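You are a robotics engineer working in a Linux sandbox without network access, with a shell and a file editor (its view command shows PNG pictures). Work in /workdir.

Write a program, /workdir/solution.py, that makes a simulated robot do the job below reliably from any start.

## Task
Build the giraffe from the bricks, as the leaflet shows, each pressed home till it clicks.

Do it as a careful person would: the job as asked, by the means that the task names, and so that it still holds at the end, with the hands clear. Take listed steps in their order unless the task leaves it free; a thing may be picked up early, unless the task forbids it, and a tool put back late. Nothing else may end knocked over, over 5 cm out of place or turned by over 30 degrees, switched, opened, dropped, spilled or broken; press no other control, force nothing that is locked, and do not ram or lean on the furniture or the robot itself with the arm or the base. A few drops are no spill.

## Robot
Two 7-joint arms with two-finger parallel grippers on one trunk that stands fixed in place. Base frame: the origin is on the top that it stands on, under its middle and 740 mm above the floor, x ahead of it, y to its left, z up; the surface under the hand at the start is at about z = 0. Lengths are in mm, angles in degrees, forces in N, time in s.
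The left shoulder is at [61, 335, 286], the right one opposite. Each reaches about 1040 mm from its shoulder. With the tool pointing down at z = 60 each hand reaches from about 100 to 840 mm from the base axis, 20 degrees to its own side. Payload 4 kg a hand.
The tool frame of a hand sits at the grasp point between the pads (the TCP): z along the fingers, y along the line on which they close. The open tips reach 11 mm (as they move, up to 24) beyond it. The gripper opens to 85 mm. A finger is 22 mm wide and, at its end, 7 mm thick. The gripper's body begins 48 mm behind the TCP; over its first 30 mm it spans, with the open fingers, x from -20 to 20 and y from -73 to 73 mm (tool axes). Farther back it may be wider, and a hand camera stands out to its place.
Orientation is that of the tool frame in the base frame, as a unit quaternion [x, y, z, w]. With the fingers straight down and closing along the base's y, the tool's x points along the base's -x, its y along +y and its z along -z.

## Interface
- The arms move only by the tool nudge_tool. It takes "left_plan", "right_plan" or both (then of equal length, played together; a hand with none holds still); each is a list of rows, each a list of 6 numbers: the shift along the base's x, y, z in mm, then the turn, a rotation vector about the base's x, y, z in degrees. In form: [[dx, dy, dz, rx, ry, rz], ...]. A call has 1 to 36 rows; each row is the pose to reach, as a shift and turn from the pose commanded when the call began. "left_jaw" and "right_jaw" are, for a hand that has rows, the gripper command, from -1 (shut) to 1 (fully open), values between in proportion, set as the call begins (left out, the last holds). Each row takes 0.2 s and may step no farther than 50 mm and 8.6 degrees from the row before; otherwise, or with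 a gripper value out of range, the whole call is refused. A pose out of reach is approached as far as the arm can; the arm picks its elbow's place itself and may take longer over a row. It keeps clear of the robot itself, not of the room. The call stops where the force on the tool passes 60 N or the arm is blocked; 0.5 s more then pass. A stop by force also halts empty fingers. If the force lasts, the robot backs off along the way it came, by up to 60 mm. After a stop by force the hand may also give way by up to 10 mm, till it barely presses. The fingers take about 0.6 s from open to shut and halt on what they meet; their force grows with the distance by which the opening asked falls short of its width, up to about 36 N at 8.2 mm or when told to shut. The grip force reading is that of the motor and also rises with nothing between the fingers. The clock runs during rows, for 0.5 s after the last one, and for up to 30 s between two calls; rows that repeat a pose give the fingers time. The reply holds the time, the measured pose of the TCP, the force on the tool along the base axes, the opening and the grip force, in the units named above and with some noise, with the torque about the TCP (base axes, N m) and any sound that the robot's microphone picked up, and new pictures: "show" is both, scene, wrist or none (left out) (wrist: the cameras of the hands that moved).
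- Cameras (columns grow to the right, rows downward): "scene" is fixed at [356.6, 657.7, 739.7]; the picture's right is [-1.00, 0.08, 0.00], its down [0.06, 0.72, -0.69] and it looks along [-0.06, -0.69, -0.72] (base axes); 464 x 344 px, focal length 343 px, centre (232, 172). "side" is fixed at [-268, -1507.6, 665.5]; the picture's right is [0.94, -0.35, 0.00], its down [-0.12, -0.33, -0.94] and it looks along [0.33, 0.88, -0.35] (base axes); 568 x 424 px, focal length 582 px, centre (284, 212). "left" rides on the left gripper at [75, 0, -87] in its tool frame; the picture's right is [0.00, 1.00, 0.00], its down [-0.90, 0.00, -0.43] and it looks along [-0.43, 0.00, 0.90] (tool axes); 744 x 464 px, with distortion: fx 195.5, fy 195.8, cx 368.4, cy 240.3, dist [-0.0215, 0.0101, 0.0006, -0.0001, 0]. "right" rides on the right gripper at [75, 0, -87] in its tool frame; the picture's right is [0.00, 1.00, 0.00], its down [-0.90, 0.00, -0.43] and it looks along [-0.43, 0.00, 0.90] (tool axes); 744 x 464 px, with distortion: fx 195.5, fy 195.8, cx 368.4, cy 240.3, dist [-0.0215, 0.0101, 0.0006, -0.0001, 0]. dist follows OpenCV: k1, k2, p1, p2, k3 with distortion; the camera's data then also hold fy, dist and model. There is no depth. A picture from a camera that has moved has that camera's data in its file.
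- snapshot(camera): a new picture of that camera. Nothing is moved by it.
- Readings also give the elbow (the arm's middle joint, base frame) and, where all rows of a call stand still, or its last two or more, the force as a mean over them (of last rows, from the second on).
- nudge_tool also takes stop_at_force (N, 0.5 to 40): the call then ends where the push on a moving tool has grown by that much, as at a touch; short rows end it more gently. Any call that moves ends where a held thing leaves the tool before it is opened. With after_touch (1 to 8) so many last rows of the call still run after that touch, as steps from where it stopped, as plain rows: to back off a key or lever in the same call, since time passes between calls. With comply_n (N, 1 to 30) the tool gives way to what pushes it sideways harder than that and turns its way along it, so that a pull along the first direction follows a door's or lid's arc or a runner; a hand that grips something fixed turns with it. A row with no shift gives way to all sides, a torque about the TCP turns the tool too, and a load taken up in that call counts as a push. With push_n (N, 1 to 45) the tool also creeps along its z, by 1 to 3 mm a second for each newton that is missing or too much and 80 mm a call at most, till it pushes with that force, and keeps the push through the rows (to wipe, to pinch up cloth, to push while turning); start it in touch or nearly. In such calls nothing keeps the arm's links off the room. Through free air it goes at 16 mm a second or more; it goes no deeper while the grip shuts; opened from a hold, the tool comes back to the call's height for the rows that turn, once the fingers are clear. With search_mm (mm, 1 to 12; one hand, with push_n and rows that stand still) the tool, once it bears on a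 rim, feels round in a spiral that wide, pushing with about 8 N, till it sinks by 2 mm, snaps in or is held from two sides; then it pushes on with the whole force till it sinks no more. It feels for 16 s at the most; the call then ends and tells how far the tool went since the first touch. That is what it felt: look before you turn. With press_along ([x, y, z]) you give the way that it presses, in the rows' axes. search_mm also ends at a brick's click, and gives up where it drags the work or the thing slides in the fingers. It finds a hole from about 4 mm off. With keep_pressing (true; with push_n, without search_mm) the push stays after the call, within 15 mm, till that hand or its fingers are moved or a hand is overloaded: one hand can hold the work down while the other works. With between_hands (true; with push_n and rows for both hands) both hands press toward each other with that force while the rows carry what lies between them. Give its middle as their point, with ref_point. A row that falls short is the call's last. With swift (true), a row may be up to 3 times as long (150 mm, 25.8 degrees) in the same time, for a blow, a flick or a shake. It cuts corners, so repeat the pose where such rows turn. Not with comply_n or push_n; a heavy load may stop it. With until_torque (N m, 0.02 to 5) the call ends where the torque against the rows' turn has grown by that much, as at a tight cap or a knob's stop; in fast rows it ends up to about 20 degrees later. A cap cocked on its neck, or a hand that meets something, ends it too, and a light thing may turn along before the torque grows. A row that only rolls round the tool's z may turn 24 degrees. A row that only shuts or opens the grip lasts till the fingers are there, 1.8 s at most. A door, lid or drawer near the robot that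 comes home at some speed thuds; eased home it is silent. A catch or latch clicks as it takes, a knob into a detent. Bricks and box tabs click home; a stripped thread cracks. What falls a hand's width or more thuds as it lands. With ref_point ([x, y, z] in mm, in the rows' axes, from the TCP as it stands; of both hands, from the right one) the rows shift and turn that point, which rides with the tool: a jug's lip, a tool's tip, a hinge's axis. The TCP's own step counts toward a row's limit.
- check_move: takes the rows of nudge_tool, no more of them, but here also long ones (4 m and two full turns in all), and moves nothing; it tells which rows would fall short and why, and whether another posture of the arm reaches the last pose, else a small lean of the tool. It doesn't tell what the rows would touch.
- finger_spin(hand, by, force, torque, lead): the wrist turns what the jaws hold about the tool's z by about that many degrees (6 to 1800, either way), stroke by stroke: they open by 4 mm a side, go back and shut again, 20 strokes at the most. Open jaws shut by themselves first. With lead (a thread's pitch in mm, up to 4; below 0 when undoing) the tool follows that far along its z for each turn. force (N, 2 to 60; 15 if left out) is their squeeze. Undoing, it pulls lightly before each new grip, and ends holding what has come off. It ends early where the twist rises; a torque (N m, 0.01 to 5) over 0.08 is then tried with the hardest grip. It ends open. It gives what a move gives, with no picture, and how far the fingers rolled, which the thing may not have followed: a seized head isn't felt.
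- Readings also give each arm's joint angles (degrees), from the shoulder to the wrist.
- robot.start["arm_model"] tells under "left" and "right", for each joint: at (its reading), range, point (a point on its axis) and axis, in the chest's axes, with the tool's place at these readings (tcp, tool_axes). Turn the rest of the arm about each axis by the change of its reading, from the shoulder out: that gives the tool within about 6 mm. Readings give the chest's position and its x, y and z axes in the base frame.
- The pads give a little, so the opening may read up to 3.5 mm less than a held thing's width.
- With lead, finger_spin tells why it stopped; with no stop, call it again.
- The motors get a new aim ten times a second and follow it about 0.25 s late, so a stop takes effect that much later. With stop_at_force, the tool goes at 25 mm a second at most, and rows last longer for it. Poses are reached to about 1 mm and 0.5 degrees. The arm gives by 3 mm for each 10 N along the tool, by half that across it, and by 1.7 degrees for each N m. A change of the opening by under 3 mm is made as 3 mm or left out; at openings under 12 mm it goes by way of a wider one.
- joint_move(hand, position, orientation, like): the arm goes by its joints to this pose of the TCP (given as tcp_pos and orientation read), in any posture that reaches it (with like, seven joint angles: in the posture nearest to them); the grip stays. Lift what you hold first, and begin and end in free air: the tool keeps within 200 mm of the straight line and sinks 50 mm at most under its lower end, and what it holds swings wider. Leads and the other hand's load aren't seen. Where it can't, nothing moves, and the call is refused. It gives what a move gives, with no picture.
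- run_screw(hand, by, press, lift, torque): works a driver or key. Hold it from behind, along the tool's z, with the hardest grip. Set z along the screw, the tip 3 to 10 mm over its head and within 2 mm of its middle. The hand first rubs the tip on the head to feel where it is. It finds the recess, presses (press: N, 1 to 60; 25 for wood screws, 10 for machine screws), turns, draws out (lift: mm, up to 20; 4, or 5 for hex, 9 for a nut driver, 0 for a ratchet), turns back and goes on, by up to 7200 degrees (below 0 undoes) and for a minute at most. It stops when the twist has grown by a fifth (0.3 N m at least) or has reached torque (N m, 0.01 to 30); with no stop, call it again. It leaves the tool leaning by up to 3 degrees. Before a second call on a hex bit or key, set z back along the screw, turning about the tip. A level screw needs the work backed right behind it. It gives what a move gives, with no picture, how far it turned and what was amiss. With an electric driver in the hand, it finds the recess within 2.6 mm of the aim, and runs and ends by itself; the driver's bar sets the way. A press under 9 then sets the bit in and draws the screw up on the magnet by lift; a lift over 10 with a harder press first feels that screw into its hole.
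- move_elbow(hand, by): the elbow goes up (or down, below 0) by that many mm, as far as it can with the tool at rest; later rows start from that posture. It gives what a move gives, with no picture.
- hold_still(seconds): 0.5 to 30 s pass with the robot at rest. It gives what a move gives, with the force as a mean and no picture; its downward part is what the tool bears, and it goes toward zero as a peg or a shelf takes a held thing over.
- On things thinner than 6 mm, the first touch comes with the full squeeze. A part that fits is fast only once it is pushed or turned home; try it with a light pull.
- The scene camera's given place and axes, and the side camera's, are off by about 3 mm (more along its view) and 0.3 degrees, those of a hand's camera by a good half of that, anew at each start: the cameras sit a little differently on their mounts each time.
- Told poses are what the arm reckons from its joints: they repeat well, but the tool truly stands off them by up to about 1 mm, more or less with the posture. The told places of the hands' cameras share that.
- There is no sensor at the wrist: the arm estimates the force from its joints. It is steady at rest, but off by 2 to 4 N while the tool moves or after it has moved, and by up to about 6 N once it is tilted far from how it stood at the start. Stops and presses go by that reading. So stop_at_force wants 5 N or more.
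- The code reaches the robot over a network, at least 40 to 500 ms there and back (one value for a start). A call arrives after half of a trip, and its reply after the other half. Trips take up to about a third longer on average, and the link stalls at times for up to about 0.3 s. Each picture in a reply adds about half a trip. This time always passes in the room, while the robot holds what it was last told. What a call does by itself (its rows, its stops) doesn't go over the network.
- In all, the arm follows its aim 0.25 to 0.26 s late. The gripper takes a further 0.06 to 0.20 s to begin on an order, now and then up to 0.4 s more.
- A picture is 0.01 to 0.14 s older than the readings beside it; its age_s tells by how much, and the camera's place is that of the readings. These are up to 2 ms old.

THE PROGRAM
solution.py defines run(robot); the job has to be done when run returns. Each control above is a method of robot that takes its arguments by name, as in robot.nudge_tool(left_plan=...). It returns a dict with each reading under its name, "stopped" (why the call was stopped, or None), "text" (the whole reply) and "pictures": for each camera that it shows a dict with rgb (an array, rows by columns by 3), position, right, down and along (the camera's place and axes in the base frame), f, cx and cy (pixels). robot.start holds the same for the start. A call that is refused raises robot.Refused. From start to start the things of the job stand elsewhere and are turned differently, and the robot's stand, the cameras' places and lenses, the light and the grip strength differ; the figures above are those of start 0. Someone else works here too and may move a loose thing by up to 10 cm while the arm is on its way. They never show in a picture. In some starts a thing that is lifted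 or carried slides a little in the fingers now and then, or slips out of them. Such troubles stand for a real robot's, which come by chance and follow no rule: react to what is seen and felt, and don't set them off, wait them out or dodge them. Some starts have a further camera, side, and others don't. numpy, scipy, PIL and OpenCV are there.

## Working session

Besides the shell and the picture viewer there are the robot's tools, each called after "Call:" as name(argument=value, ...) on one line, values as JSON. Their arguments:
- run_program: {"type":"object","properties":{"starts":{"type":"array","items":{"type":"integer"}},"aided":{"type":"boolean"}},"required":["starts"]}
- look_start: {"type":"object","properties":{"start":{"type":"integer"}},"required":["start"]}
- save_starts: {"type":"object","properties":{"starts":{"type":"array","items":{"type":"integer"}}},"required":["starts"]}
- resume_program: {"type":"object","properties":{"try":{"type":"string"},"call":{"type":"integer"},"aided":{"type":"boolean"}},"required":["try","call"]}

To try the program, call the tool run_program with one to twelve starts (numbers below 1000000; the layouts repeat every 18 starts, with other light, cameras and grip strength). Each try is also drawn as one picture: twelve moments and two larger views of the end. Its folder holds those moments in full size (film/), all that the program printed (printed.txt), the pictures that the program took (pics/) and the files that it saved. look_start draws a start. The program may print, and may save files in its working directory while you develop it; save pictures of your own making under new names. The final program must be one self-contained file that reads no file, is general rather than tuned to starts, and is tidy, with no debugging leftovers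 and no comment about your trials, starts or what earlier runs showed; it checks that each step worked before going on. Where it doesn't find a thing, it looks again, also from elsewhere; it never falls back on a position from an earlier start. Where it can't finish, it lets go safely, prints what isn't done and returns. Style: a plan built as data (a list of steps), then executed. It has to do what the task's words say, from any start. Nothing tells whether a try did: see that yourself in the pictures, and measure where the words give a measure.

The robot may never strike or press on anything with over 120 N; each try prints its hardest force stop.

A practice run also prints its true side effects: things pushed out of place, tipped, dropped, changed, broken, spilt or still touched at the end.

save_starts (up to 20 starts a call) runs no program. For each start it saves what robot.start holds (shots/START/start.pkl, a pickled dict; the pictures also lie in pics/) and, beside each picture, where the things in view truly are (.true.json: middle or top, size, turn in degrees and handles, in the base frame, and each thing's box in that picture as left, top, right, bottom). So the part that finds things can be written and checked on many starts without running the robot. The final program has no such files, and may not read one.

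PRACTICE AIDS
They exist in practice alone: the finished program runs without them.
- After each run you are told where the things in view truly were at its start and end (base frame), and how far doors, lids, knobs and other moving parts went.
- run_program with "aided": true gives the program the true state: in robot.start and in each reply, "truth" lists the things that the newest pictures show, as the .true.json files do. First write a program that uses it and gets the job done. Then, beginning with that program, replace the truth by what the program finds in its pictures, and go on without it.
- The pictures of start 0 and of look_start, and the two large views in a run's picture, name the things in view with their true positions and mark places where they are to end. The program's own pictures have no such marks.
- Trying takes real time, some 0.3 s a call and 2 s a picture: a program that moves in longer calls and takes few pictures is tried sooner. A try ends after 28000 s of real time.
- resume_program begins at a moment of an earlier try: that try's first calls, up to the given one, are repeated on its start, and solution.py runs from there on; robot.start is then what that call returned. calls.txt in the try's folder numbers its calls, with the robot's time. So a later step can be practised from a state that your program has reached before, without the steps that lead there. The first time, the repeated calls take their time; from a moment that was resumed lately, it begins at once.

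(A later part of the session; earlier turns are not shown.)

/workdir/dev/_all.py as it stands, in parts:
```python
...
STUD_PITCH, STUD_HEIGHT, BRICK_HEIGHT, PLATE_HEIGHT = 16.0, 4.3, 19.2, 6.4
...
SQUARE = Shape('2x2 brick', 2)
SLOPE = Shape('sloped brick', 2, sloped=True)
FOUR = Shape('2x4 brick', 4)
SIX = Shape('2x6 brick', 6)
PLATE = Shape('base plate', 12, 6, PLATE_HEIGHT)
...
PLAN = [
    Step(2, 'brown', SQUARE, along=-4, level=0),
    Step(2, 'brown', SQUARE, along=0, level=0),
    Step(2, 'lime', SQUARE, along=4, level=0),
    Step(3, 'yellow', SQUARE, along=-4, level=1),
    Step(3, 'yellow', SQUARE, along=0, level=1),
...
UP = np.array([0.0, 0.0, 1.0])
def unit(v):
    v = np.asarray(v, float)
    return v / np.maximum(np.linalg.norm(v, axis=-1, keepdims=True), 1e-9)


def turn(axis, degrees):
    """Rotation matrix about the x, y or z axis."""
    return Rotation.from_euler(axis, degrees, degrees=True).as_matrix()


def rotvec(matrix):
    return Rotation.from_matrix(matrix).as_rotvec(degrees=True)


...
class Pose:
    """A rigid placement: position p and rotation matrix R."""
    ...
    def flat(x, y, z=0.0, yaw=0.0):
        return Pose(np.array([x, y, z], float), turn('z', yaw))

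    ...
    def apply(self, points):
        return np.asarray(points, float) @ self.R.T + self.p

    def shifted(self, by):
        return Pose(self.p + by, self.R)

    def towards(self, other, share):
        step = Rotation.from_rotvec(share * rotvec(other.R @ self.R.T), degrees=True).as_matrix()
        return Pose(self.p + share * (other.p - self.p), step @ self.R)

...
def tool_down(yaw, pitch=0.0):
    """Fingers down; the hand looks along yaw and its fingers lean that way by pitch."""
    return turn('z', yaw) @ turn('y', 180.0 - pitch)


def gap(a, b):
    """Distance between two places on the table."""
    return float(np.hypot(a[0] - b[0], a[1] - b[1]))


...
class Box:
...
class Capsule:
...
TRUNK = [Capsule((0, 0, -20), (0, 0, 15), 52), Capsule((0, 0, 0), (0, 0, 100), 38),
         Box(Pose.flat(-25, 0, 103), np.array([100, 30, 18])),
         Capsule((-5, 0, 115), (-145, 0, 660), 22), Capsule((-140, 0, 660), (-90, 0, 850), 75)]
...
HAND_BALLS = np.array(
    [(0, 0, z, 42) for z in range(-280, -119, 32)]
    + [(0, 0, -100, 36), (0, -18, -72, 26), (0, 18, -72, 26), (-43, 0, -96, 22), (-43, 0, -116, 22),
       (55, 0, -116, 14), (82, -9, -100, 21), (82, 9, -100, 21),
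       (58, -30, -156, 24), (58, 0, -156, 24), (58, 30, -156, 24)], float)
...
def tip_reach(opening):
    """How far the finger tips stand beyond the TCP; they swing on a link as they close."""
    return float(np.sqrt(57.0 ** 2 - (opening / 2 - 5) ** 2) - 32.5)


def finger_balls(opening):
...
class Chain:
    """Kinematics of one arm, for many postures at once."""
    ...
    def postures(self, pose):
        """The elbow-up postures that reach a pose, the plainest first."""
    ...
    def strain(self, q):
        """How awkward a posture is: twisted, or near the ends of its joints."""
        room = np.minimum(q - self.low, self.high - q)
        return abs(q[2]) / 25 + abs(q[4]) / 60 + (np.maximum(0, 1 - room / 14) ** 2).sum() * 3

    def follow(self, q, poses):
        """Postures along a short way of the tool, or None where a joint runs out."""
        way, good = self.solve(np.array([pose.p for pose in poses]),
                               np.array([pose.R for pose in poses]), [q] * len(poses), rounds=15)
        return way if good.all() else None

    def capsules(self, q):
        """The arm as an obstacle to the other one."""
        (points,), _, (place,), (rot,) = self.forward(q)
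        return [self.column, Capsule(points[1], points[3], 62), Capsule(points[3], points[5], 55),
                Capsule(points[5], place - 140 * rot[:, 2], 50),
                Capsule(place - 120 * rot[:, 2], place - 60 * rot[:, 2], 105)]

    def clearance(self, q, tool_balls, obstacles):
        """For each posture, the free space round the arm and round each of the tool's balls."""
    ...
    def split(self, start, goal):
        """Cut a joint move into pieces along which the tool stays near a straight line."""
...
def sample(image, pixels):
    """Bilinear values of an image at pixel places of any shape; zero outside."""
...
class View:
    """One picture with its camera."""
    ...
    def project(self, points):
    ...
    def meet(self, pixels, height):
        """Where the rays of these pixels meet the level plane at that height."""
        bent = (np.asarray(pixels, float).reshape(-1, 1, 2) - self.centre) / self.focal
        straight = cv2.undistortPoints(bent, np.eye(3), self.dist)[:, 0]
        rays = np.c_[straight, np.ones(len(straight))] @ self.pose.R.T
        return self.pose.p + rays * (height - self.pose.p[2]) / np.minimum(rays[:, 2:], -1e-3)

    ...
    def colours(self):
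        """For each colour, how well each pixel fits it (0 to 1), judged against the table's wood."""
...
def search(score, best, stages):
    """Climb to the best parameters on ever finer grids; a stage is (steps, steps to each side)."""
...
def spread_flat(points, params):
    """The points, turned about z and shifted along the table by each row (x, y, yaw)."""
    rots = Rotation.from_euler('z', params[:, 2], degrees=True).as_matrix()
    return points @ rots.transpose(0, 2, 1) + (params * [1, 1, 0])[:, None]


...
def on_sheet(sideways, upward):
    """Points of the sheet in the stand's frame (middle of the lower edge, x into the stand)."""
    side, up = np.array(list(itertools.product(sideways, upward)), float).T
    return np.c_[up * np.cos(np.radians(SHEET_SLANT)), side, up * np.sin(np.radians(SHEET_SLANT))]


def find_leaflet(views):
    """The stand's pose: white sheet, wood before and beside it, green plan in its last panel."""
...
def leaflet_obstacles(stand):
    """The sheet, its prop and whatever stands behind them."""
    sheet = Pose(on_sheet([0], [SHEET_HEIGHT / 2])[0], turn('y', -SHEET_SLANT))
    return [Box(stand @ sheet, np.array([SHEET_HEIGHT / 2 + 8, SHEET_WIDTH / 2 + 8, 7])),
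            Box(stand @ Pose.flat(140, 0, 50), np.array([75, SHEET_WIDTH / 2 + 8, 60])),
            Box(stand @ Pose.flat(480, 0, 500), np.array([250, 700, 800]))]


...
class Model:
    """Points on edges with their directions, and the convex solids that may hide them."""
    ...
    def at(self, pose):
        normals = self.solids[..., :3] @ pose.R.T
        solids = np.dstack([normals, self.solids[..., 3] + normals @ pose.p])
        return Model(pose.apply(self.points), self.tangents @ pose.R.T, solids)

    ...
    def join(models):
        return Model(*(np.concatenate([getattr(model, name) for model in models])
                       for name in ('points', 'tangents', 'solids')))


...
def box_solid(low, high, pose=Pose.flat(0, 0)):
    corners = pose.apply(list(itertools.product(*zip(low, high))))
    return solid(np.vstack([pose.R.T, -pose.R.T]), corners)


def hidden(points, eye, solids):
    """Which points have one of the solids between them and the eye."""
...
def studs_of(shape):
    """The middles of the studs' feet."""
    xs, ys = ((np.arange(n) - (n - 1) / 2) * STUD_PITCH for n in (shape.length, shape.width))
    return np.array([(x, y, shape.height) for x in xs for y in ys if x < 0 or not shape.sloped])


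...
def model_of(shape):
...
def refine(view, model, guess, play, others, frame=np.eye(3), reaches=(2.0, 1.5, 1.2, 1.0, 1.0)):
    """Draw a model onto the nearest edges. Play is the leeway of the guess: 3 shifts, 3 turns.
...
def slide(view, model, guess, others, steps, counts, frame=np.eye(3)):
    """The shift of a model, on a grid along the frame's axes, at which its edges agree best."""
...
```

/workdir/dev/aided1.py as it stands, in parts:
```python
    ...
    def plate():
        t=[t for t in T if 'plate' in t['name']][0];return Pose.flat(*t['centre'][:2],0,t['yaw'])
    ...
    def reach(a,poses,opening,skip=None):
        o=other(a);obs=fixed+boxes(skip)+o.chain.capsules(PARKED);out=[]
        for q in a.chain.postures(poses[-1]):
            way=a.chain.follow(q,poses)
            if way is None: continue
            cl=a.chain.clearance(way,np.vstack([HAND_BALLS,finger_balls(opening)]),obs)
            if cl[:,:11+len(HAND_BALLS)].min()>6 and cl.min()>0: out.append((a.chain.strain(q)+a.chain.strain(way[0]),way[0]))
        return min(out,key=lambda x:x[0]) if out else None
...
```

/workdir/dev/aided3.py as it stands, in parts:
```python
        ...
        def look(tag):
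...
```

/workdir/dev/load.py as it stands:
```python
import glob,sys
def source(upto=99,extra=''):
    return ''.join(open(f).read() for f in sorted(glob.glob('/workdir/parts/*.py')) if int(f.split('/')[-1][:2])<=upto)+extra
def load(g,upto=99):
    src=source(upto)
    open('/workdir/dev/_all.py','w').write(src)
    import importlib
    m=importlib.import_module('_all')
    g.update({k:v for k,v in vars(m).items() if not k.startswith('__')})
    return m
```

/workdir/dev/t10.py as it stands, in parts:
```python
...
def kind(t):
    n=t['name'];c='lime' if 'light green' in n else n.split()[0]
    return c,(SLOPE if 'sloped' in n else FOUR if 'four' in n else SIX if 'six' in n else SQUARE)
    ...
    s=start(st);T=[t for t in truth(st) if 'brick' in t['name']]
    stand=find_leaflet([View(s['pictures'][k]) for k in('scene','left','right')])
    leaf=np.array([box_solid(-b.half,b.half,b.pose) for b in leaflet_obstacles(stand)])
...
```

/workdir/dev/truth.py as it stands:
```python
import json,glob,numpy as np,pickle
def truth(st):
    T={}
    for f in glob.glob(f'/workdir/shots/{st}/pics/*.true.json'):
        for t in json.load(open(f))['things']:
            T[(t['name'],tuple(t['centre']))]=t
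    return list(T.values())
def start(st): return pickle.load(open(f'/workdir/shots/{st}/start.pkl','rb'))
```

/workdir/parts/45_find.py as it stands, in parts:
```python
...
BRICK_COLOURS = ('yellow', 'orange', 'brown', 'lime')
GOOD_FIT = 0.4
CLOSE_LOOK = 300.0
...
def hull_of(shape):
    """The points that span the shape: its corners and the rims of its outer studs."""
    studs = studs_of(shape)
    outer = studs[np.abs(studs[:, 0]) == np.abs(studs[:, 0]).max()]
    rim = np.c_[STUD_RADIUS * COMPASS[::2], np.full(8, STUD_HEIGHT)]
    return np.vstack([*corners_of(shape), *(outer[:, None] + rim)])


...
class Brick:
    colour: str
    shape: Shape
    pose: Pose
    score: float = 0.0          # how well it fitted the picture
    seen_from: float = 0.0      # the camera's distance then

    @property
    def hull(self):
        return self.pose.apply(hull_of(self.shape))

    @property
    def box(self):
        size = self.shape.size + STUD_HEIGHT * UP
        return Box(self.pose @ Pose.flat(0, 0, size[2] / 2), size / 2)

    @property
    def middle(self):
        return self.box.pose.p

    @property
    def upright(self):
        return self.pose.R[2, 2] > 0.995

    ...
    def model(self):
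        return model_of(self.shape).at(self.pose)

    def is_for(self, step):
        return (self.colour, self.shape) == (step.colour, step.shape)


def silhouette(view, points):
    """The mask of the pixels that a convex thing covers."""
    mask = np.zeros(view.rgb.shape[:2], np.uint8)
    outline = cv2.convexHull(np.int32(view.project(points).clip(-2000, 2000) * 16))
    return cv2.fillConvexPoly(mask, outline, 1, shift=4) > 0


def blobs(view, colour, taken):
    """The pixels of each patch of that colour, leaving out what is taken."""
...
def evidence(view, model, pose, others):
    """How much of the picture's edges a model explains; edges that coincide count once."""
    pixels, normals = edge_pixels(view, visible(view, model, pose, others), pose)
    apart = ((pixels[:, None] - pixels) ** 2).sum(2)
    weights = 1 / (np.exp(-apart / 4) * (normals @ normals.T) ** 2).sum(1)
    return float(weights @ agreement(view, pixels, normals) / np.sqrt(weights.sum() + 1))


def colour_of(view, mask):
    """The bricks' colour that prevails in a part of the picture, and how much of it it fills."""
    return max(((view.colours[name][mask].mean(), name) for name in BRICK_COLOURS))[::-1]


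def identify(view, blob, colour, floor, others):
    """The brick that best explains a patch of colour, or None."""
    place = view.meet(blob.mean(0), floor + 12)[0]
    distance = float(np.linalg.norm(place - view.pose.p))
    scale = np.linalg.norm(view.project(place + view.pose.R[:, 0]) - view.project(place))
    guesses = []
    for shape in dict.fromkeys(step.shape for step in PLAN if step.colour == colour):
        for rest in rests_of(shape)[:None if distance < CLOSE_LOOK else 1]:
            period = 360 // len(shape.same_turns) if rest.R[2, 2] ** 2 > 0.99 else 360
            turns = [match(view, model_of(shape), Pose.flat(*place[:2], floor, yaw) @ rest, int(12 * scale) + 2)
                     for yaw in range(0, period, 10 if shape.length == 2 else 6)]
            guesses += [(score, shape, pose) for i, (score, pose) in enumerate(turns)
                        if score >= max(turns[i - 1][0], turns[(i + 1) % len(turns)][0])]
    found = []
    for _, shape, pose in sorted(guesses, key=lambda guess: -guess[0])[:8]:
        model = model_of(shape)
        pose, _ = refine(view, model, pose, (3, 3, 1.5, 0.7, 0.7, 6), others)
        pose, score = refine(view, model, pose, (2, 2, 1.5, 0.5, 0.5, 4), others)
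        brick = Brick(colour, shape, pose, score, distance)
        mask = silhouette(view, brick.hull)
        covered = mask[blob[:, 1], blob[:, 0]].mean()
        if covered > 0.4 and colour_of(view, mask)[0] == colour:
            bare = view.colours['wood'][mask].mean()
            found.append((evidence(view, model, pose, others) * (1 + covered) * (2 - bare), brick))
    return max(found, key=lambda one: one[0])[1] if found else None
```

View /workdir/view/a.png

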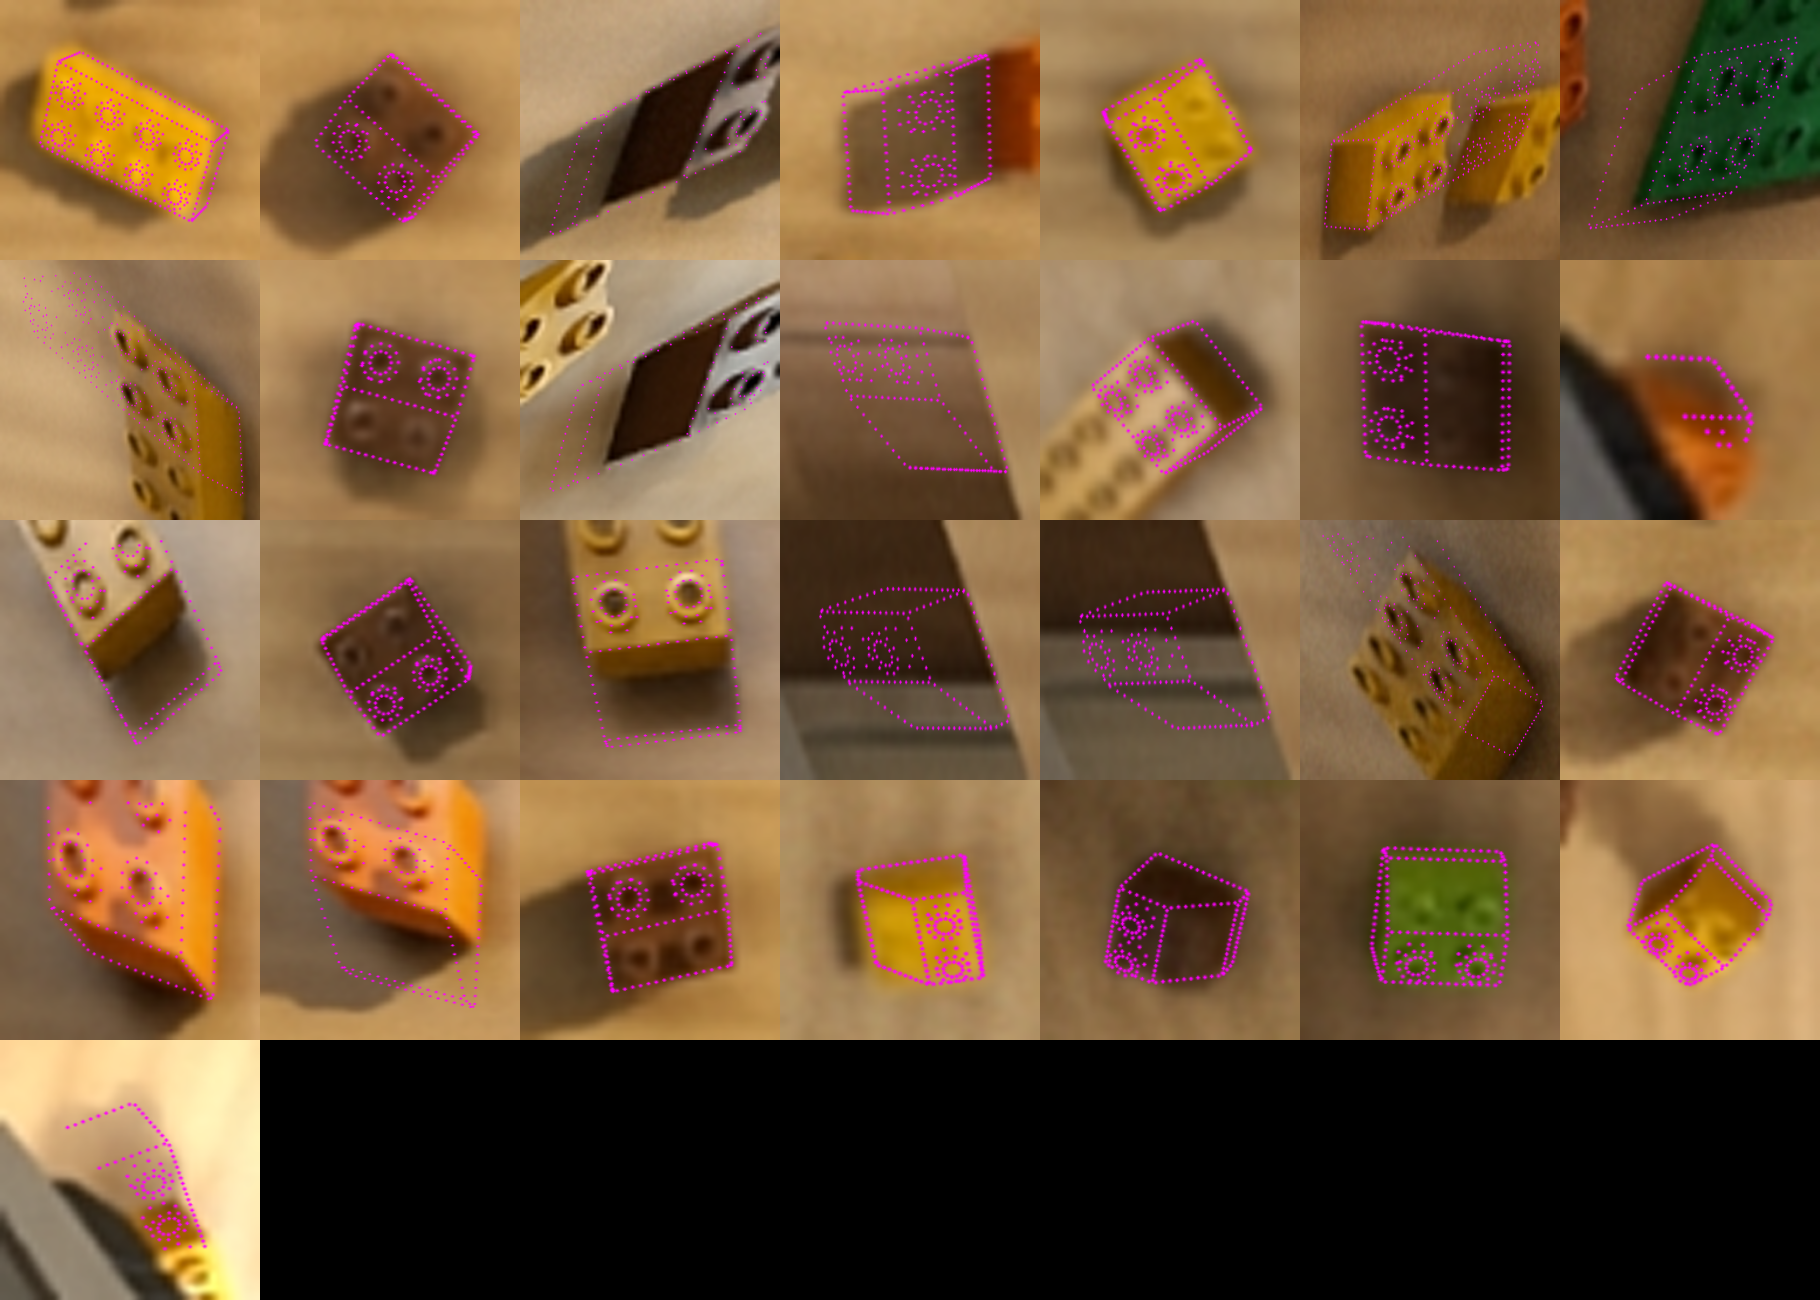

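```bash
cd /workdir; grep -n "snapshot" -r runs/002_start0/solution.py | head -3; head -c 1500 runs/002_start0/printed.txt; cat dev/t3.py | head -20; grep -n "stopped\|short" runs/004_start0/printed.txt | head; grep -h "click\|pop" runs/004_start0/printed.txt | cut -c1-400 | head -5
```

```text
['Refused', 'start']
[-0.87193675 -0.06707206  0.48500212]
2.080195665359497 time: 3.7
left_tcp_pos: [454.6, -5.9, 323.8]
left_orientation: [-0.038, 0.953, 0.01, 0.301]
left_wrist_force: [-0.1, 0.9, 0.7]
left_mean force: [0.41, 1.21, 0.78]
left_torque: [-0.11, -0.08, -0.04]
left_grip_width: 85.3
left_gripper_force: 0.1
left_joint angles: [33.0, 19.7, -34.1, 93.7, 49.2, 64.6, 91.1]
left_elbow: [180.0, 260.1, 683.0]
right_tcp_pos: [460.6, -288.5, 319.7]
right_orientation: [-0.001, 1.0, -0.001, 0.0]
right_wrist_force: [0.2, 0.2, -0.1]
right_mean force: [0.12, 0.14, 0.05]
right_torque: [-0.01, 0.0, -0.01]
right_grip_width: 85.3
right_gripper_force: 0.1
right_joint angles: [-42.5, 34.6, -83.1, 87.5, 34.4, 88.2, 139.7]
right_elbow: [225.0, -496.1, 636.0]
left joints allow a turn about the tool's z of: [90.0, -280.0]
chest position: [0.2, 0.0, 285.8]
chest axes: [[1.0, 0.0, 0.0], [0.0, 1.0, 0.0], [0.0, 0.0, 1.0]]
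2.274183988571167 time: 6.2
left_tcp_pos: [621.0, 157.3, 305.6]
left_orientation: [-0.038, 0.953, 0.01, 0.301]
left_wrist_force: [0.9, 1.1, 0.7]
left_mean force: [0.94, 1.55, 0.1]
left_torque: [-0.15, 0.0, -0.09]
left_grip_width: 85.3
left_gripper_force: 0.1
left_joint angles: [4.2, 22.1, -30.2, 93.3, 44.3, 44.9, 119.7]
left_elbow: [214.9, 325.1, 677.0]
right_tcp_pos: [460.6, -288.5, 319.7]
right_orientation: [-0.001, 1.0, -0.001, 0.0]
right_wrist_force: [0.3, 0.1, 0.1]
right_mean force: [0.11, 0.14, -0.02]
right_torque: [0.01, 0.01, -0.02]
right_grip_width: 85.3
right_gripimport sys,time;sys.path.insert(0,'dev')
from load import *;load(globals())
from truth import *
for st in range(18):
    s=start(st);chest=Pose(np.array(s['chest position']),np.array(s['chest axes']).T)
    ch={h:Chain(s['arm_model'][h],chest) for h in ('left','right')}
    park=np.array([0,-10,0,50,0,60,0.])
    T=truth(st);res=[];t0=time.time()
    for t in T:
        c=t['centre'];best=None;vert=''
        if 'plate' in t['name']:
            ok=''
            for h in ch:
                n=0
                for u,z in [(-64,37),(64,37),(0,230),(-64,130)]:
                  for k in (0,180):
                    P=Pose.flat(c[0],c[1],0,t['yaw'])
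                    n+=bool(ch[h].postures(Pose(P.apply([u,0,z]),tool_down(t['yaw']+k))))
                ok+=f'{h[0]}{n}'
            res.append(ok);continue
132:search t=377.4 p=[266.1, -25.3, 30.3] F=[0.6, -1.1, 3.4] Fm=[0.31, -0.62, 26.86] w=36.7 ['the right tool went since the first touch: [-4.5, -2.8, -44.4]', 'heard: pop, click', 'stopped in row 4 (right hand): it sank and bears again, or is held from two sides; the commanded pose is now the measured one']
142:close t=393.8 p=[356.0, 116.2, 56.4] F=[1.1, -1.6, 5.6] Fm=None w=36.0 ['heard: pop', 'stops so far: 1, the hardest at 68 N', 'stopped in row 3 (right hand): the force on the tool passed its limit at 68 N (the readings are from after the stop); the commanded pose is now the measured one']
187:search t=518.8 p=[374.2, 116.4, 65.6] F=[1.4, 1.2, 3.2] Fm=[0.65, -0.19, 15.38] w=32.0 ['the right tool went since the first touch: [0.0, -5.8, -18.9]', 'stops so far: 1, the hardest at 68 N', 'stopped in row 4 (right hand): it sank and bears again, or is held from two sides; the commanded pose is now the measured one']
223:search t=611.3 p=[369.0, 121.6, 47.5] F=[-1.5, 0.9, 5.5] Fm=[-0.84, 1.92, 18.38] w=32.0 ['the left tool went since the first touch: [-7.4, 4.6, -54.2]', 'stops so far: 1, the hardest at 68 N', 'stopped in row 4 (left hand): it sank and bears again, or is held from two sides; the commanded pose is now the measured one']
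235:  swing left 1 47 dt 1.9 err [ 34.    7.1   3.3   8.8  -9.5 -20.4 -28.3] stopped (left hand): the held thing left the tool; the commanded pose is now the measured one cpu 0.0
240:search t=663.5 p=[381.1, 118.2, 67.3] F=[0.0, 1.8, 2.8] Fm=[-0.25, 0.89, 9.93] w=0.0 ['the left tool went since the first touch: [2.8, 1.2, -5.7]', 'stops so far: 1, the hardest at 68 N', 'stopped in row 4 (left hand): it sank and bears again, or is held from two sides; the commanded pose is now the measured one']
push t=222.9 p=[261.4, -50.2, 53.0] F=[-6.3, 10.5, 40.5] Fm=[-3.73, 6.69, 26.11] w=31.6 ['heard: click, click']
search t=377.4 p=[266.1, -25.3, 30.3] F=[0.6, -1.1, 3.4] Fm=[0.31, -0.62, 26.86] w=36.7 ['the right tool went since the first touch: [-4.5, -2.8, -44.4]', 'heard: pop, click', 'stopped in row 4 (right hand): it sank and bears again, or is held from two sides; the commanded pose is now the measured one']
close t=393.8 p=[356.0, 116.2, 56.4] F=[1.1, -1.6, 5.6] Fm=None w=36.0 ['heard: pop', 'stops so far: 1, the hardest at 68 N', 'stopped in row 3 (right hand): the force on the tool passed its limit at 68 N (the readings are from after the stop); the commanded pose is now the measured one']
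push t=409.3 p=[343.8, 112.7, 72.8] F=[-1.0, -4.9, 21.0] Fm=[0.44, -1.84, 9.91] w=34.7 ['heard: click', 'stops so far: 1, the hardest at 68 N']
search t=722.2 p=[380.9, 118.7, 66.1] F=[1.3, -1.0, 7.9] Fm=[0.41, 0.4, 6.69] w=31.6 ['the left tool went since the first touch: [2.5, 1.3, -8.5]', 'heard: click', 'stops so far: 1, the hardest at 68 N']
```

```bash
cd /workdir; cat > parts/47_plate.py <<'EOF'
def rim_marks(outward, height):
    """Points round the plate, so far outside its rim."""
    x, y = PLATE.size[:2] / 2 + outward
    return np.array([(a, side * y, height) for a in np.linspace(-x, x, 13) for side in (-1, 1)]
                    + [(side * x, b, height) for b in np.linspace(-y, y, 9) for side in (-1, 1)])


def plate_outline(view, guess, others):
    """The plate's rough pose by its green on the wood, and how many points of its rim tell it."""
    contrast = view.colours['green'] - view.colours['wood']
    inner = np.vstack([rim_marks(-4, PLATE_HEIGHT), rim_marks(-20, PLATE_HEIGHT)[::2]])
    outer = rim_marks(7, 3)

    def score(params):
        inside, outside = (sample(contrast, view.project(spread_flat(marks, params))).sum(1)
                           for marks in (inner, outer))
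        return inside - outside

    seeds = [] if guess is None else [(*guess.p[:2], guess.yaw)]
    for blob in sorted(blobs(view, 'green', np.zeros(contrast.shape, bool)), key=len)[-3:]:
        spread = view.meet(blob[::len(blob) // 300 + 1], PLATE_HEIGHT)
        if not hidden(spread.mean(0)[None], view.pose.p, others)[0]:
            (x, y), _, yaw = cv2.minAreaRect(np.float32(spread[:, :2]))
            seeds += [(x, y, yaw), (x, y, yaw + 90)]
    stages = [((8, 8, 3), (5, 5, 3)), ((2, 2, 1), (3, 3, 3))]
    found = [search(score, np.array(seed), stages) for seed in seeds]
    if not found:
        return None, 0.0
    (x, y, yaw), best = max(found, key=lambda one: one[1])
    if guess is not None:
        yaw += 180 * round((guess.yaw - yaw) / 180)
    return Pose.flat(x, y, 0, yaw), best


def fit_plate(view, build, guess, others):
    """The exact pose of the plate with what stands on it, or None where it isn't seen well."""
    rough, support = plate_outline(view, guess, others)
    if support < 45:
        return None
    starts = [rough @ Pose.flat(0, 0, 0, twist) for twist in (0, -1.5, 1.5)]
    if guess is not None and gap(guess.p, rough.p) < 7 and abs(guess.yaw - rough.yaw) < 3:
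        starts[0] = guess
    for start in starts:
        pose, _ = slide(view, build, start, others, (1, 1, 1.5), (5, 5, 3))
        pose, _ = refine(view, build, pose, (5, 5, 3, 0.4, 0.4, 2), others)
        pose, score = refine(view, build, pose, (2, 2, 2, 0.3, 0.3, 1), others, reaches=(1.2, 1.0, 1.0))
        note('plate', pose.p, rotvec(pose.R), support, score)  #DEV
        if score > 0.33:
            return pose
    return None


EOF
cat > parts/50_table.py <<'EOF'
# ---------------------------------------------------------------------------------------------
# What is known of the table
# ---------------------------------------------------------------------------------------------

SIGHT = 560.0
LOOSE_THINGS = Box(Pose.flat(0, 0), np.array([2000, 2000, 26]))


class Table:
    """The leaflet, the plate with what is built on it, and the loose bricks as last seen."""

    def __init__(self, stand, feet):
        leaflet = leaflet_obstacles(stand) if stand else []
        self.fixed = TRUNK + leaflet
        self.screens = np.array([box_solid(-box.half, box.half, box.pose) for box in leaflet]
                                + [box_solid((-45, -45, 0), (45, 45, 290), Pose.flat(*foot)) for foot in feet]
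                                + [box_solid((-35, -35, 0), (35, 35, 120))])
        self.plate, self.built, self.bricks = None, [], []
        self.landmarks = [*feet, *(stand.apply(on_sheet((-200, 200), (0,))) if stand else [])]
        cells = np.array(list(itertools.product(range(-20, 941, 40), range(-620, 621, 40), [12])), float)
        bodies = self.fixed + [Capsule(foot, foot + UP, 60) for foot in feet]
        self.cells = cells[np.min([body.distance(cells) for body in bodies], 0) > 12]
        self.unseen = np.ones(len(self.cells), bool)

    @property
    def build(self):
        """The model of the plate and its bricks, in the plate's frame."""
        return Model.join([model_of(PLATE)] + [model_of(step.shape).at(step.seat) for step in self.built])

    @property
    def standing(self):
        return [Brick(step.colour, step.shape, self.plate @ step.seat) for step in self.built]

    @property
    def supports(self):
        """The plate and its bricks."""
        return [Brick('green', PLATE, self.plate), *self.standing] if self.plate else []

    def obstacles(self, but=None):
        return self.fixed + [brick.box for brick in self.supports + self.bricks if brick is not but]

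    def overhead(self, but=None):
        """What an arm on its way has to clear."""
        tall = [brick.box for brick in self.supports + self.bricks
                if brick is not but and brick.hull[:, 2].max() > 26]
        return self.fixed + [LOOSE_THINGS] + tall

    def lacks(self, colour):
        """Whether fewer bricks of that colour are known than the plan has."""
        known = [brick for brick in self.bricks if brick.score > GOOD_FIT] + self.built
        return (sum(one.colour == colour for one in known) < sum(step.colour == colour for step in PLAN))

    def free_spots(self, brick):
        """Places between known things where that brick could stand alone, the handiest first."""
        outline = cv2.convexHull(np.float32([*self.landmarks, self.plate.p])[:, :2].copy())
        spots = self.cells[[cv2.pointPolygonTest(outline, tuple(cell[:2]), True) > 10 for cell in self.cells]]
        room = np.min([body.distance(spots) for body in self.obstacles(but=brick)], 0)
        room -= brick.shape.size[0] / 2
        cost = np.linalg.norm(spots - self.plate.p, axis=1) + 4 * np.maximum(0, 90 - room)
        chosen = []
        for spot in spots[room > 35][cost[room > 35].argsort()]:
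            if all(gap(spot, other) > 110 for other in chosen):
                chosen.append(spot)
        return chosen

    def locate_plate(self, view, hand):
        """Bring the plate's place up to date. Gives its pose as this picture has it, or None."""
        pose = fit_plate(view, self.build, self.plate, np.concatenate([hand, self.screens]))
        if pose:
            self.plate = Pose.flat(*pose.p[:2], 0, pose.yaw)
        return pose

    def notice(self, view, hand):
        """Take in all that a picture shows."""
        others = np.concatenate([hand, self.screens])
        if self.plate is None or in_sight(view, self.plate.apply(rim_marks(0, 5)), others).mean() > 0.5:
            self.locate_plate(view, hand)
        others = np.concatenate([others, *(brick.model.solids[:1] for brick in self.standing)])
        self.unseen &= ~in_sight(view, self.cells, others, 0.85 * SIGHT)
        self.bricks = [brick for brick in self.bricks if still_known(view, brick, others)]
        for colour in BRICK_COLOURS:
            taken = np.zeros(view.rgb.shape[:2], np.uint8)
            for brick in self.bricks + [brick for brick in self.standing if brick.colour == colour]:
                taken |= silhouette(view, brick.hull)
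            for blob in blobs(view, colour, cv2.dilate(taken, np.ones((5, 5), np.uint8)) > 0):
                self.examine(view, blob, colour, others)

    def examine(self, view, blob, colour, others):
        """Enter the brick behind a new patch of colour, or a guess that wants a closer look."""
        corner, along, down = view.meet(blob.mean(0) + [(0, 0), (1, 0), (0, 1)], 12)
        area = len(blob) * np.linalg.norm(np.cross(along - corner, down - corner))
        if not 220 < area < 14000 or not in_sight(view, corner[None], others[:len(HAND_SCREENS)])[0]:
            return
        floors = [] if hidden(corner[None], view.pose.p, others)[0] else [0.0]
        for box in (brick.box for brick in self.supports):
            top = box.pose.p[2] + box.half[2]
            if box.distance(view.meet(blob.mean(0), top + 12))[0] < 17:
                floors.append(top)
        found = [identify(view, blob, colour, floor, others) for floor in set(floors)]
        found = [brick for brick in found if brick and not any(brick.overlaps(one) for one in self.standing)]
        if found:
            brick = max(found, key=lambda one: one.worth)
        elif area > 600 and 0.0 in floors:
            brick = Brick(colour, SQUARE, Pose.flat(*corner[:2]), seen_from=np.inf)
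        else:
            return
        if in_sight(view, brick.hull, others).mean() < 0.8:
            brick.seen_from = np.inf
        if brick.score < GOOD_FIT and np.linalg.norm(corner - view.pose.p) < CLOSE_LOOK and not found:
            return
        rivals = [other for other in self.bricks if brick.overlaps(other)]
        if all(other.rank < brick.rank for other in rivals):
            note('see', brick.colour, brick.shape.name, brick.pose.p, brick.pose.yaw, brick.pose.R[2], brick.score, brick.seen_from)  #DEV
            self.bricks = [other for other in self.bricks if other not in rivals] + [brick]
            if brick.score > GOOD_FIT and brick.seen_from < SIGHT:
                self.landmarks.append(brick.pose.p)


def in_sight(view, points, others, sight=SIGHT):
    """Which points the camera sees from near enough and from steeply enough above."""
    rays, pixels = points - view.pose.p, view.project(points)
    distance = np.linalg.norm(rays, axis=1)
    seen = (distance < sight) & (-rays[:, 2] > 0.55 * distance)
    seen &= ((pixels > 4) & (pixels < view.size - 5)).all(1)
    return seen & ~hidden(points, view.pose.p, others)


def still_known(view, brick, others):
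    """False where this picture can tell better what lies there, or shows that the brick is gone."""
    if in_sight(view, brick.hull, others).mean() < 0.9:
        return True
    distance = np.linalg.norm(brick.pose.p - view.pose.p)
    if distance < 0.8 * brick.seen_from:
        return False
    if view.colours['wood'][silhouette(view, brick.hull)].mean() > 0.4:
        return False
    if distance > CLOSE_LOOK:
        return True
    pose, score = refine(view, model_of(brick.shape), brick.pose, (3, 3, 1.5, 0.5, 0.5, 3), others)
    return score > 0.8 * brick.score and gap(pose.p, brick.pose.p) < 4


EOF
python - <<'EOF'
p='/workdir/parts/45_find.py';s=open(p).read()
s=s.replace('''    score: float = 0.0          # how well it fitted the picture
    seen_from: float = 0.0      # the camera's distance then
''','''    score: float = 0.0          # how well its edges fitted the picture
    seen_from: float = 0.0      # the camera's distance then
    worth: float = 0.0          # how much of that picture it explained
''')
s=s.replace('''    def is_for(self, step):''','''    @property
    def rank(self):
        """Of two accounts of one place, the one of the higher rank is believed."""
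        return self.score > GOOD_FIT, self.seen_from < CLOSE_LOOK, self.worth

    def overlaps(self, other):
        return min(self.box.distance(other.middle), other.box.distance(self.middle)) < 5

    def is_for(self, step):''')
s=s.replace('''        if covered > 0.4 and colour_of(view, mask)[0] == colour:
            bare = view.colours['wood'][mask].mean()
            found.append((evidence(view, model, pose, others) * (1 + covered) * (2 - bare), brick))
    return max(found, key=lambda one: one[0])[1] if found else None
''','''        if covered > 0.4 and colour_of(view, mask) == colour:
            bare = view.colours['wood'][mask].mean()
            brick.worth = evidence(view, model, pose, others) * (1 + covered) * (2 - bare)
            found.append(brick)
    return max(found, key=lambda brick: brick.worth, default=None)
''')
s=s.replace('''    """The bricks' colour that prevails in a part of the picture, and how much of it it fills."""
    return max(((view.colours[name][mask].mean(), name) for name in BRICK_COLOURS))[::-1]
''','''    """The bricks' colour that prevails in a part of the picture, if any does."""
    share, name = max((view.colours[name][mask].mean(), name) for name in BRICK_COLOURS)
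    return name if share > 0.25 else None
''')
s=s.replace("GOOD_FIT = 0.4","GOOD_FIT = 0.33")
open(p,'w').write(s)
p='/workdir/parts/50_table.py';s=open(p).read()
s=s.replace('''        if not 220 < area < 14000 or not in_sight(view, corner[None], others[:len(HAND_SCREENS)])[0]:
            return''','''        if not 220 < area < 14000 or not in_sight(view, corner[None], self.screens)[0]:
            return''')
open(p,'w').write(s)
EOF
cat > parts/55_grips.py <<'EOF'
# ---------------------------------------------------------------------------------------------
# Ways to hold a brick
# ---------------------------------------------------------------------------------------------

PAD_HALF_WIDTH, WIDEST_GRIP = 11.0, 66.0
TIPS_OVER_STUDS, TIPS_OVER_TABLE = 6.5, 2.5
AXES = np.vstack([np.eye(3), -np.eye(3)])


@dataclass(frozen=True, eq=False)
class Grip:
    tool: Pose      # the tool in the brick's frame
    width: float


def grip_on(shape, rot, ups, margin, along=0.0):
    """The grip with the tool turned by rot, its tips that margin above whatever the brick lies on.

    All is in the brick's frame; ups are the directions that point up while it is held.
    """
    size = shape.size + STUD_HEIGHT * UP
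    closing = np.abs(rot[:, 1]).argmax()
    anchor = np.array([-STUD_PITCH / 2 if shape.sloped and closing == 2 else along, 0, size[2] / 2])
    depth = 10.0
    for up in ups:
        room = anchor @ up - (hull_of(shape) @ up).min() - margin - PAD_HALF_WIDTH * abs(rot[:, 0] @ up)
        depth = min(depth, room / max(-rot[:, 2] @ up, 0.1))
    return Grip(Pose(anchor + (depth - tip_reach(size[closing])) * rot[:, 2], rot), size[closing])


def closing_axes(shape):
    """The brick's axes along which the fingers can close on it and turn it over."""
    narrow = shape.size[0] < WIDEST_GRIP and not shape.sloped
    return [axis for axis in AXES if narrow or axis[0] == 0]


def turns_needed(shape, up):
    """How often a brick has to be taken and turned until it is upright, given which way is up."""
    if up[2] > 0.99:
        return 0
    pivot = unit(np.cross(up, UP))
    return 1 if up[2] > -0.8 and any(axis @ pivot > 0.9 for axis in closing_axes(shape)) else 2


def steady_ups(shape):
    """The brick's axes that can point up when it is set down."""
    return [up for up in AXES if not shape.sloped or up[0] + up[2] >= 0]


def held_balls(shape, held):
    """Balls in the tool frame that cover a held brick."""
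    feet = studs_of(replace(shape, sloped=False)) * [1, 1, 0.6]
    return np.c_[held.apply(feet), np.full(len(feet), 15)]


EOF
cat > parts/60_arm.py <<'EOF'
# ---------------------------------------------------------------------------------------------
# Commands to the arms
# ---------------------------------------------------------------------------------------------

FULL_OPENING = 85.0
PARKED = np.array([0, -12, 0, 42, 0, 50, 0], float)
SAG = 0.38      # mm by which the arm gives for each newton that it presses with


class Trouble(Exception):
    """A part of the job did not go as meant."""


class Link:
    """The robot, its latest readings and the clicks heard so far."""

    def __init__(self, robot):
        self.robot, self.readings, self.clicks = robot, dict(robot.start), 0

    def call(self, control, **arguments):
        try:
            reply = getattr(self.robot, control)(**arguments)
        except self.robot.Refused as refusal:
            raise Trouble(f'{control} was refused: {refusal}') from refusal
        record(control, arguments, reply)  #DEV
        self.readings.update(reply)
        self.clicks += str(reply.get('heard', '')).count('click')
        return reply


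class Arm:
    def __init__(self, link, side):
        start = link.robot.start
        chest = Pose(np.array(start['chest position']), np.array(start['chest axes']).T)
        self.link, self.side = link, side
        self.chain = Chain(start['arm_model'][side], chest)
        self.aim = self.pose    # the pose last commanded

    def read(self, name):
        return np.array(self.link.readings[f'{self.side}_{name}'], float)

    @property
    def q(self):
        return self.read('joint angles')

    @property
    def pose(self):
        return Pose(self.read('tcp_pos'), Rotation.from_quat(self.read('orientation')).as_matrix())

    @property
    def opening(self):
        return float(self.read('grip_width'))

    @property
    def parked(self):
        """The posture in which it is out of the other arm's way."""
        return np.r_[PARKED[:6], np.clip(self.q[6], -150, 150)]

    def move(self, *targets, opening=None, rest=0, stride=20.0, **options):
        """Take the tool along straight lines through the targets, then rest for some rows."""
        way = [self.aim]
        for target in targets:
            last = way[-1]
            count = max(np.linalg.norm(target.p - last.p) / stride,
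                        np.linalg.norm(rotvec(target.R @ last.R.T)) / 7, 1)
            way += [last.towards(target, share) for share in np.linspace(0, 1, int(np.ceil(count)) + 1)[1:]]
        options[f'{self.side}_plan'] = [
            np.r_[pose.p - self.aim.p, rotvec(pose.R @ self.aim.R.T)].round(3).tolist()
            for pose in way[1:] + way[-1:] * rest]
        if opening is not None:
            options[f'{self.side}_jaw'] = float(np.clip(2 * opening / FULL_OPENING - 1, -1, 1))
        reply = self.link.call('nudge_tool', **options)
        self.arrive(way[-1], reply)
        return reply

    def swing(self, q):
        """Go by the joints to a posture."""
        pose = self.chain.pose(q)
        reply = self.link.call('joint_move', hand=self.side, position=pose.p.tolist(),
                               orientation=Rotation.from_matrix(pose.R).as_quat().tolist(), like=q.tolist())
        self.arrive(pose, reply)

    def arrive(self, target, reply):
        """Keep track of the commanded pose, and object where the tool has not got there."""
        leeway = 4 + 1.5 * SAG * np.linalg.norm(self.read('wrist_force'))
        if reply['stopped'] or np.linalg.norm(self.pose.p - target.p) > leeway:
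            self.aim = self.pose
            raise Trouble(reply['stopped'] or f'the {self.side} hand fell short')
        self.aim = target

    def weigh(self, target):
        """Move a little and give the force on the tool at rest there."""
        return np.array(self.move(target, rest=2, stride=1.0)[f'{self.side}_mean force'])

    def picture(self):
        return View(self.link.call('snapshot', camera=self.side)['pictures'][self.side])


EOF
cat > parts/65_choose.py <<'EOF'
# ---------------------------------------------------------------------------------------------
# Choosing arm, grip and posture
# ---------------------------------------------------------------------------------------------

BACK_OFF = 55.0                     # between a brick and the pose from which the hand looks at it
TAKING_ROOM, LEAVING_ROOM = 14.0, 10.0      # how much wider than the brick the fingers open


@dataclass(eq=False)
class Stop:
    """A place of the tool, with the posture in free air from which it goes there straight."""
    arm: Arm
    tool: Pose
    before: Pose
    q: np.ndarray
    cost: float


@dataclass(eq=False)
class Transfer:
    """One brick taken and set elsewhere: on its seat, or for the time being on the table."""
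    brick: Brick
    grip: Grip
    take: Stop
    leave: Stop
    settles: Pose = None    # how it will lie on the table; None if it goes on its seat

    @property
    def cost(self):
        arm = self.take.arm
        return (self.take.cost + self.leave.cost + np.abs(self.take.q - self.leave.q).max() / 70
                + np.abs(self.take.q - arm.q).max() / 70 + (arm.pose.p[2] > 700))


class Chooser:
    """Weighs the ways to do something, with the table as it is now believed to be."""

    def __init__(self, table, arms):
        self.table, self.arms, self.known = table, arms, {}

    def stop(self, arm, tool, before, opening, but=None):
        """The best way for that arm to come straight from one pose to another, or None."""
        key = (arm.side, *tool.p.round(1), *tool.R.round(2).flat, *before.p.round(), opening)
        if key not in self.known:
            other, = (one for one in self.arms if one is not arm)
            obstacles = self.table.obstacles(but) + other.chain.capsules(PARKED)
            balls = np.vstack([HAND_BALLS, finger_balls(opening)])
            self.known[key] = None
            for q in arm.chain.postures(tool)[:4]:
                way = arm.chain.follow(q, [before.towards(tool, share) for share in np.linspace(0, 1, 5)])
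                if way is None:
                    continue
                free = arm.chain.clearance(way, balls, obstacles).min(0)
                body = free[:-len(finger_balls(opening))].min()
                if body > 6 and free.min() > 1:
                    cost = arm.chain.strain(q) + arm.chain.strain(way[0]) + max(0, 20 - body) / 7
                    self.known[key] = Stop(arm, tool, before, way[0], cost + max(0, 3.5 - free.min()) / 2)
                    break
        return self.known[key]

    def at_table(self, arm, tool, opening, brick):
        """The stop at which to take a loose brick or to set it down."""
        return self.stop(arm, tool, tool.shifted(BACK_OFF * unit(UP - tool.R[:, 2])), opening, brick)

    def at_seat(self, arm, tool, opening, step, brick=None):
        """The stop at which to press a brick home; the way to it leads over all that is built."""
        levels = max([other.level + 1 for other in self.table.built] + [0]) - step.level
        return self.stop(arm, tool, tool.shifted((42 + max(levels, 0) * BRICK_HEIGHT) * UP), opening, brick)

    def direct(self, brick, step, pose=None):
        """The best transfer of an upright brick to its seat, or None. Pose is where it would be."""
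        pose, shape = pose or brick.pose, brick.shape
        if turns_needed(shape, pose.R[2]):
            return None
        pose = Pose.flat(*pose.p, pose.yaw)
        for pitches in ((0,), (-8, 8), (-16, 16)):
            found = []
            for arm, pitch, side in itertools.product(self.arms, pitches, (0, 180)):
                grip = grip_on(shape, tool_down(side, pitch), [UP], TIPS_OVER_STUDS, step.hold_at * STUD_PITCH)
                takes = [self.at_table(arm, pose @ Pose.flat(0, 0, 0, spin) @ grip.tool,
                                       grip.width + TAKING_ROOM, brick) for spin in shape.same_turns]
                for spin in (0, 90)[:1 + (shape is SQUARE)] if any(takes) else ():
                    leave = self.at_seat(arm, self.table.plate @ step.seat @ Pose.flat(0, 0, 0, spin) @ grip.tool,
                                         grip.width + LEAVING_ROOM, step, brick)
                    found += [Transfer(brick, grip, take, leave) for take in takes if take and leave]
            if found:
                return min(found, key=lambda transfer: transfer.cost)
        return None

    def relay(self, brick, step, rng):
        """A transfer to a free spot that brings a brick nearer to being upright and in reach."""
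        shape, up = brick.shape, brick.pose.R[2]
        ways = []
        for axis, pitch, goal in itertools.product(closing_axes(shape), range(-70, 31, 10), steady_ups(shape)):
            if abs(axis @ up) > 0.5 or axis @ goal or turns_needed(shape, goal) > turns_needed(shape, up):
                continue
            down = unit(axis * (axis @ up) - up)
            rot = np.c_[np.cross(axis, down), axis, down] @ turn('y', -pitch)
            lean = np.degrees(np.arctan2(-rot[:, 0] @ goal, -rot[:, 2] @ goal))
            for slack in (0, 20, 35, 45) if goal[2] > 0 and up[2] < 0.5 else (0,):
                leaves = lean - np.sign(lean) * slack
                if -72 < leaves < 32 and slack <= abs(lean):
                    effort = abs(pitch + 10) + abs(leaves + 10) + 1.5 * slack + 30 * abs(axis[2])
                    ways.append((turns_needed(shape, goal), effort, rot, goal, leaves))
        spots = self.table.free_spots(brick)[:6]
        for needed, _, rot, goal, leaves in sorted(ways, key=lambda way: way[:2]):
            ups = [up, (tool_down(0, leaves) @ rot.T)[2]]
            for margin, arm in itertools.product((TIPS_OVER_TABLE, TIPS_OVER_STUDS), self.arms):
                grip = grip_on(shape, rot, ups, margin)
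                take = self.at_table(arm, brick.pose @ grip.tool, grip.width + TAKING_ROOM, brick)
                for spot, yaw in itertools.product(spots if take else (), rng.permutation(8) * 45):
                    tool = self.set_down(shape, tool_down(yaw, leaves) @ rot.T, spot) @ grip.tool
                    leave = self.at_table(arm, tool, grip.width + LEAVING_ROOM, brick)
                    if leave and leave.cost < 5:
                        lying = tool.R @ rot.T
                        tip = Rotation.align_vectors([UP], [lying @ goal])[0].as_matrix()
                        settles = self.set_down(shape, tip @ lying, spot)
                        if needed or self.direct(brick, step, settles):
                            return Transfer(brick, grip, take, leave, settles)
        return None

    @staticmethod
    def set_down(shape, rot, spot):
        """The pose in which a brick, turned by rot, touches the table with its middle over a spot."""
        hull = hull_of(shape) @ rot.T
        return Pose(spot * [1, 1, 0] - np.r_[hull.mean(0)[:2], hull[:, 2].min()], rot)

    def lookout(self, point, distance, rng):
        """A stop from which a hand camera sees the point from that distance, or None."""
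        ahead = np.array([75 - 0.17 * distance, 0, distance - 87])
        for pitch in (0, -25, -50):
            found = []
            for arm, yaw in itertools.product(self.arms, np.arange(0, 360, 45) + rng.uniform(0, 45)):
                rot = tool_down(yaw, pitch)
                tool = Pose(point - rot @ ahead, rot)
                stop = self.stop(arm, tool, tool, FULL_OPENING)
                screens = [self.table.screens, *(brick.model.solids[:1] for brick in self.table.standing)]
                if stop and not hidden(point[None], tool.apply([75, 0, -87]), np.concatenate(screens))[0]:
                    found.append(stop)
            if found:
                return min(found, key=lambda stop: stop.cost / 2 + np.abs(stop.q - stop.arm.q).max() / 60
                           + 2 * (stop.arm.pose.p[2] > 700))
        return None


EOF
cat > dev/dry.py <<'EOF'
import sys,time;sys.path.insert(0,'dev')
from load import *;M=load(globals());G=vars(M)
from truth import *
M.note=lambda *a:None;M.record=lambda *a:None
def kind(t):
    n=t['name'];c='lime' if 'light green' in n else n.split()[0]
    return c,(SLOPE if 'sloped' in n else FOUR if 'four' in n else SIX if 'six' in n else SQUARE)
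class R: pass
def setup(st):
    s=start(st);r=R();r.start=s;link=Link(r);arms=[Arm(link,h) for h in('left','right')]
    stand=find_leaflet([View(s['pictures'][k]) for k in('scene','left','right')])
    tb=Table(stand,[a.chain.foot for a in arms])
    for t in truth(st):
        P=Pose.flat(*t['centre'][:2],0,t['yaw'])
        if 'plate' in t['name']: tb.plate=P
        else: tb.bricks.append(Brick(*kind(t),P,.6,200));tb.landmarks.append(P.p)
    return link,arms,tb
def put(link,arm,q):
    p=arm.chain.pose(q);link.readings[arm.side+'_joint angles']=q;link.readings[arm.side+'_tcp_pos']=p.p
if __name__=='__main__':
  for st in map(int,sys.argv[1:]):
    link,arms,tb=setup(st);rng=np.random.default_rng(0);out=[];t0=time.time()
    for step in PLAN:
        for k in range(4):
            ch=Chooser(tb,arms);c=[b for b in tb.bricks if b.is_for(step)]
            if not c: out.append('unknown');tr=None;break
            o=[t for t in (ch.direct(b,step) for b in c) if t]
            tr=min(o,key=lambda t:t.cost) if o else next((t for t in (ch.relay(b,step,rng) for b in c) if t),None)
            if tr is None: out.append(f'FAIL({step},{c[0].pose.p[:2]})');tb.bricks.remove(c[0]);break
            a=tr.take.arm;put(link,a,tr.leave.q);put(link,[x for x in arms if x is not a][0],PARKED)
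            pit=round(np.degrees(np.arccos(-tr.take.tool.R[2,2])))
            if tr.settles: tr.brick.pose=tr.settles;out.append(f'({a.side[0]}{pit})')
            else:
                tb.bricks.remove(tr.brick);out.append(a.side[0].upper()+(str(pit) if pit else '')+('x' if abs(tr.leave.tool.R[:,1]@tb.plate.R[:,0])>.7 else ''));break
        tb.built.append(step)
    print(st,' '.join(out),round(time.time()-t0),flush=True)
EOF
python dev/dry.py 0 1 2 3 4 5 6 7 8 9 10 11 12 13 14 15 16 17
```

```text
0 Lx Lx Lx Lx L L R R L L L Rx R8x L8 R 4
1 Lx R8 R R R16 L R R R L L L R16x R R 4
2 Lx Lx R R Lx L R R L L Lx Rx R16x L R 4/workdir/dev/dry.py:31: RuntimeWarning: invalid value encountered in arccos
  pit=round(np.degrees(np.arccos(-tr.take.tool.R[2,2])))
Traceback (most recent call last):
  File "/workdir/dev/dry.py", line 31, in <module>
    pit=round(np.degrees(np.arccos(-tr.take.tool.R[2,2])))
ValueError: cannot convert float NaN to integer
```

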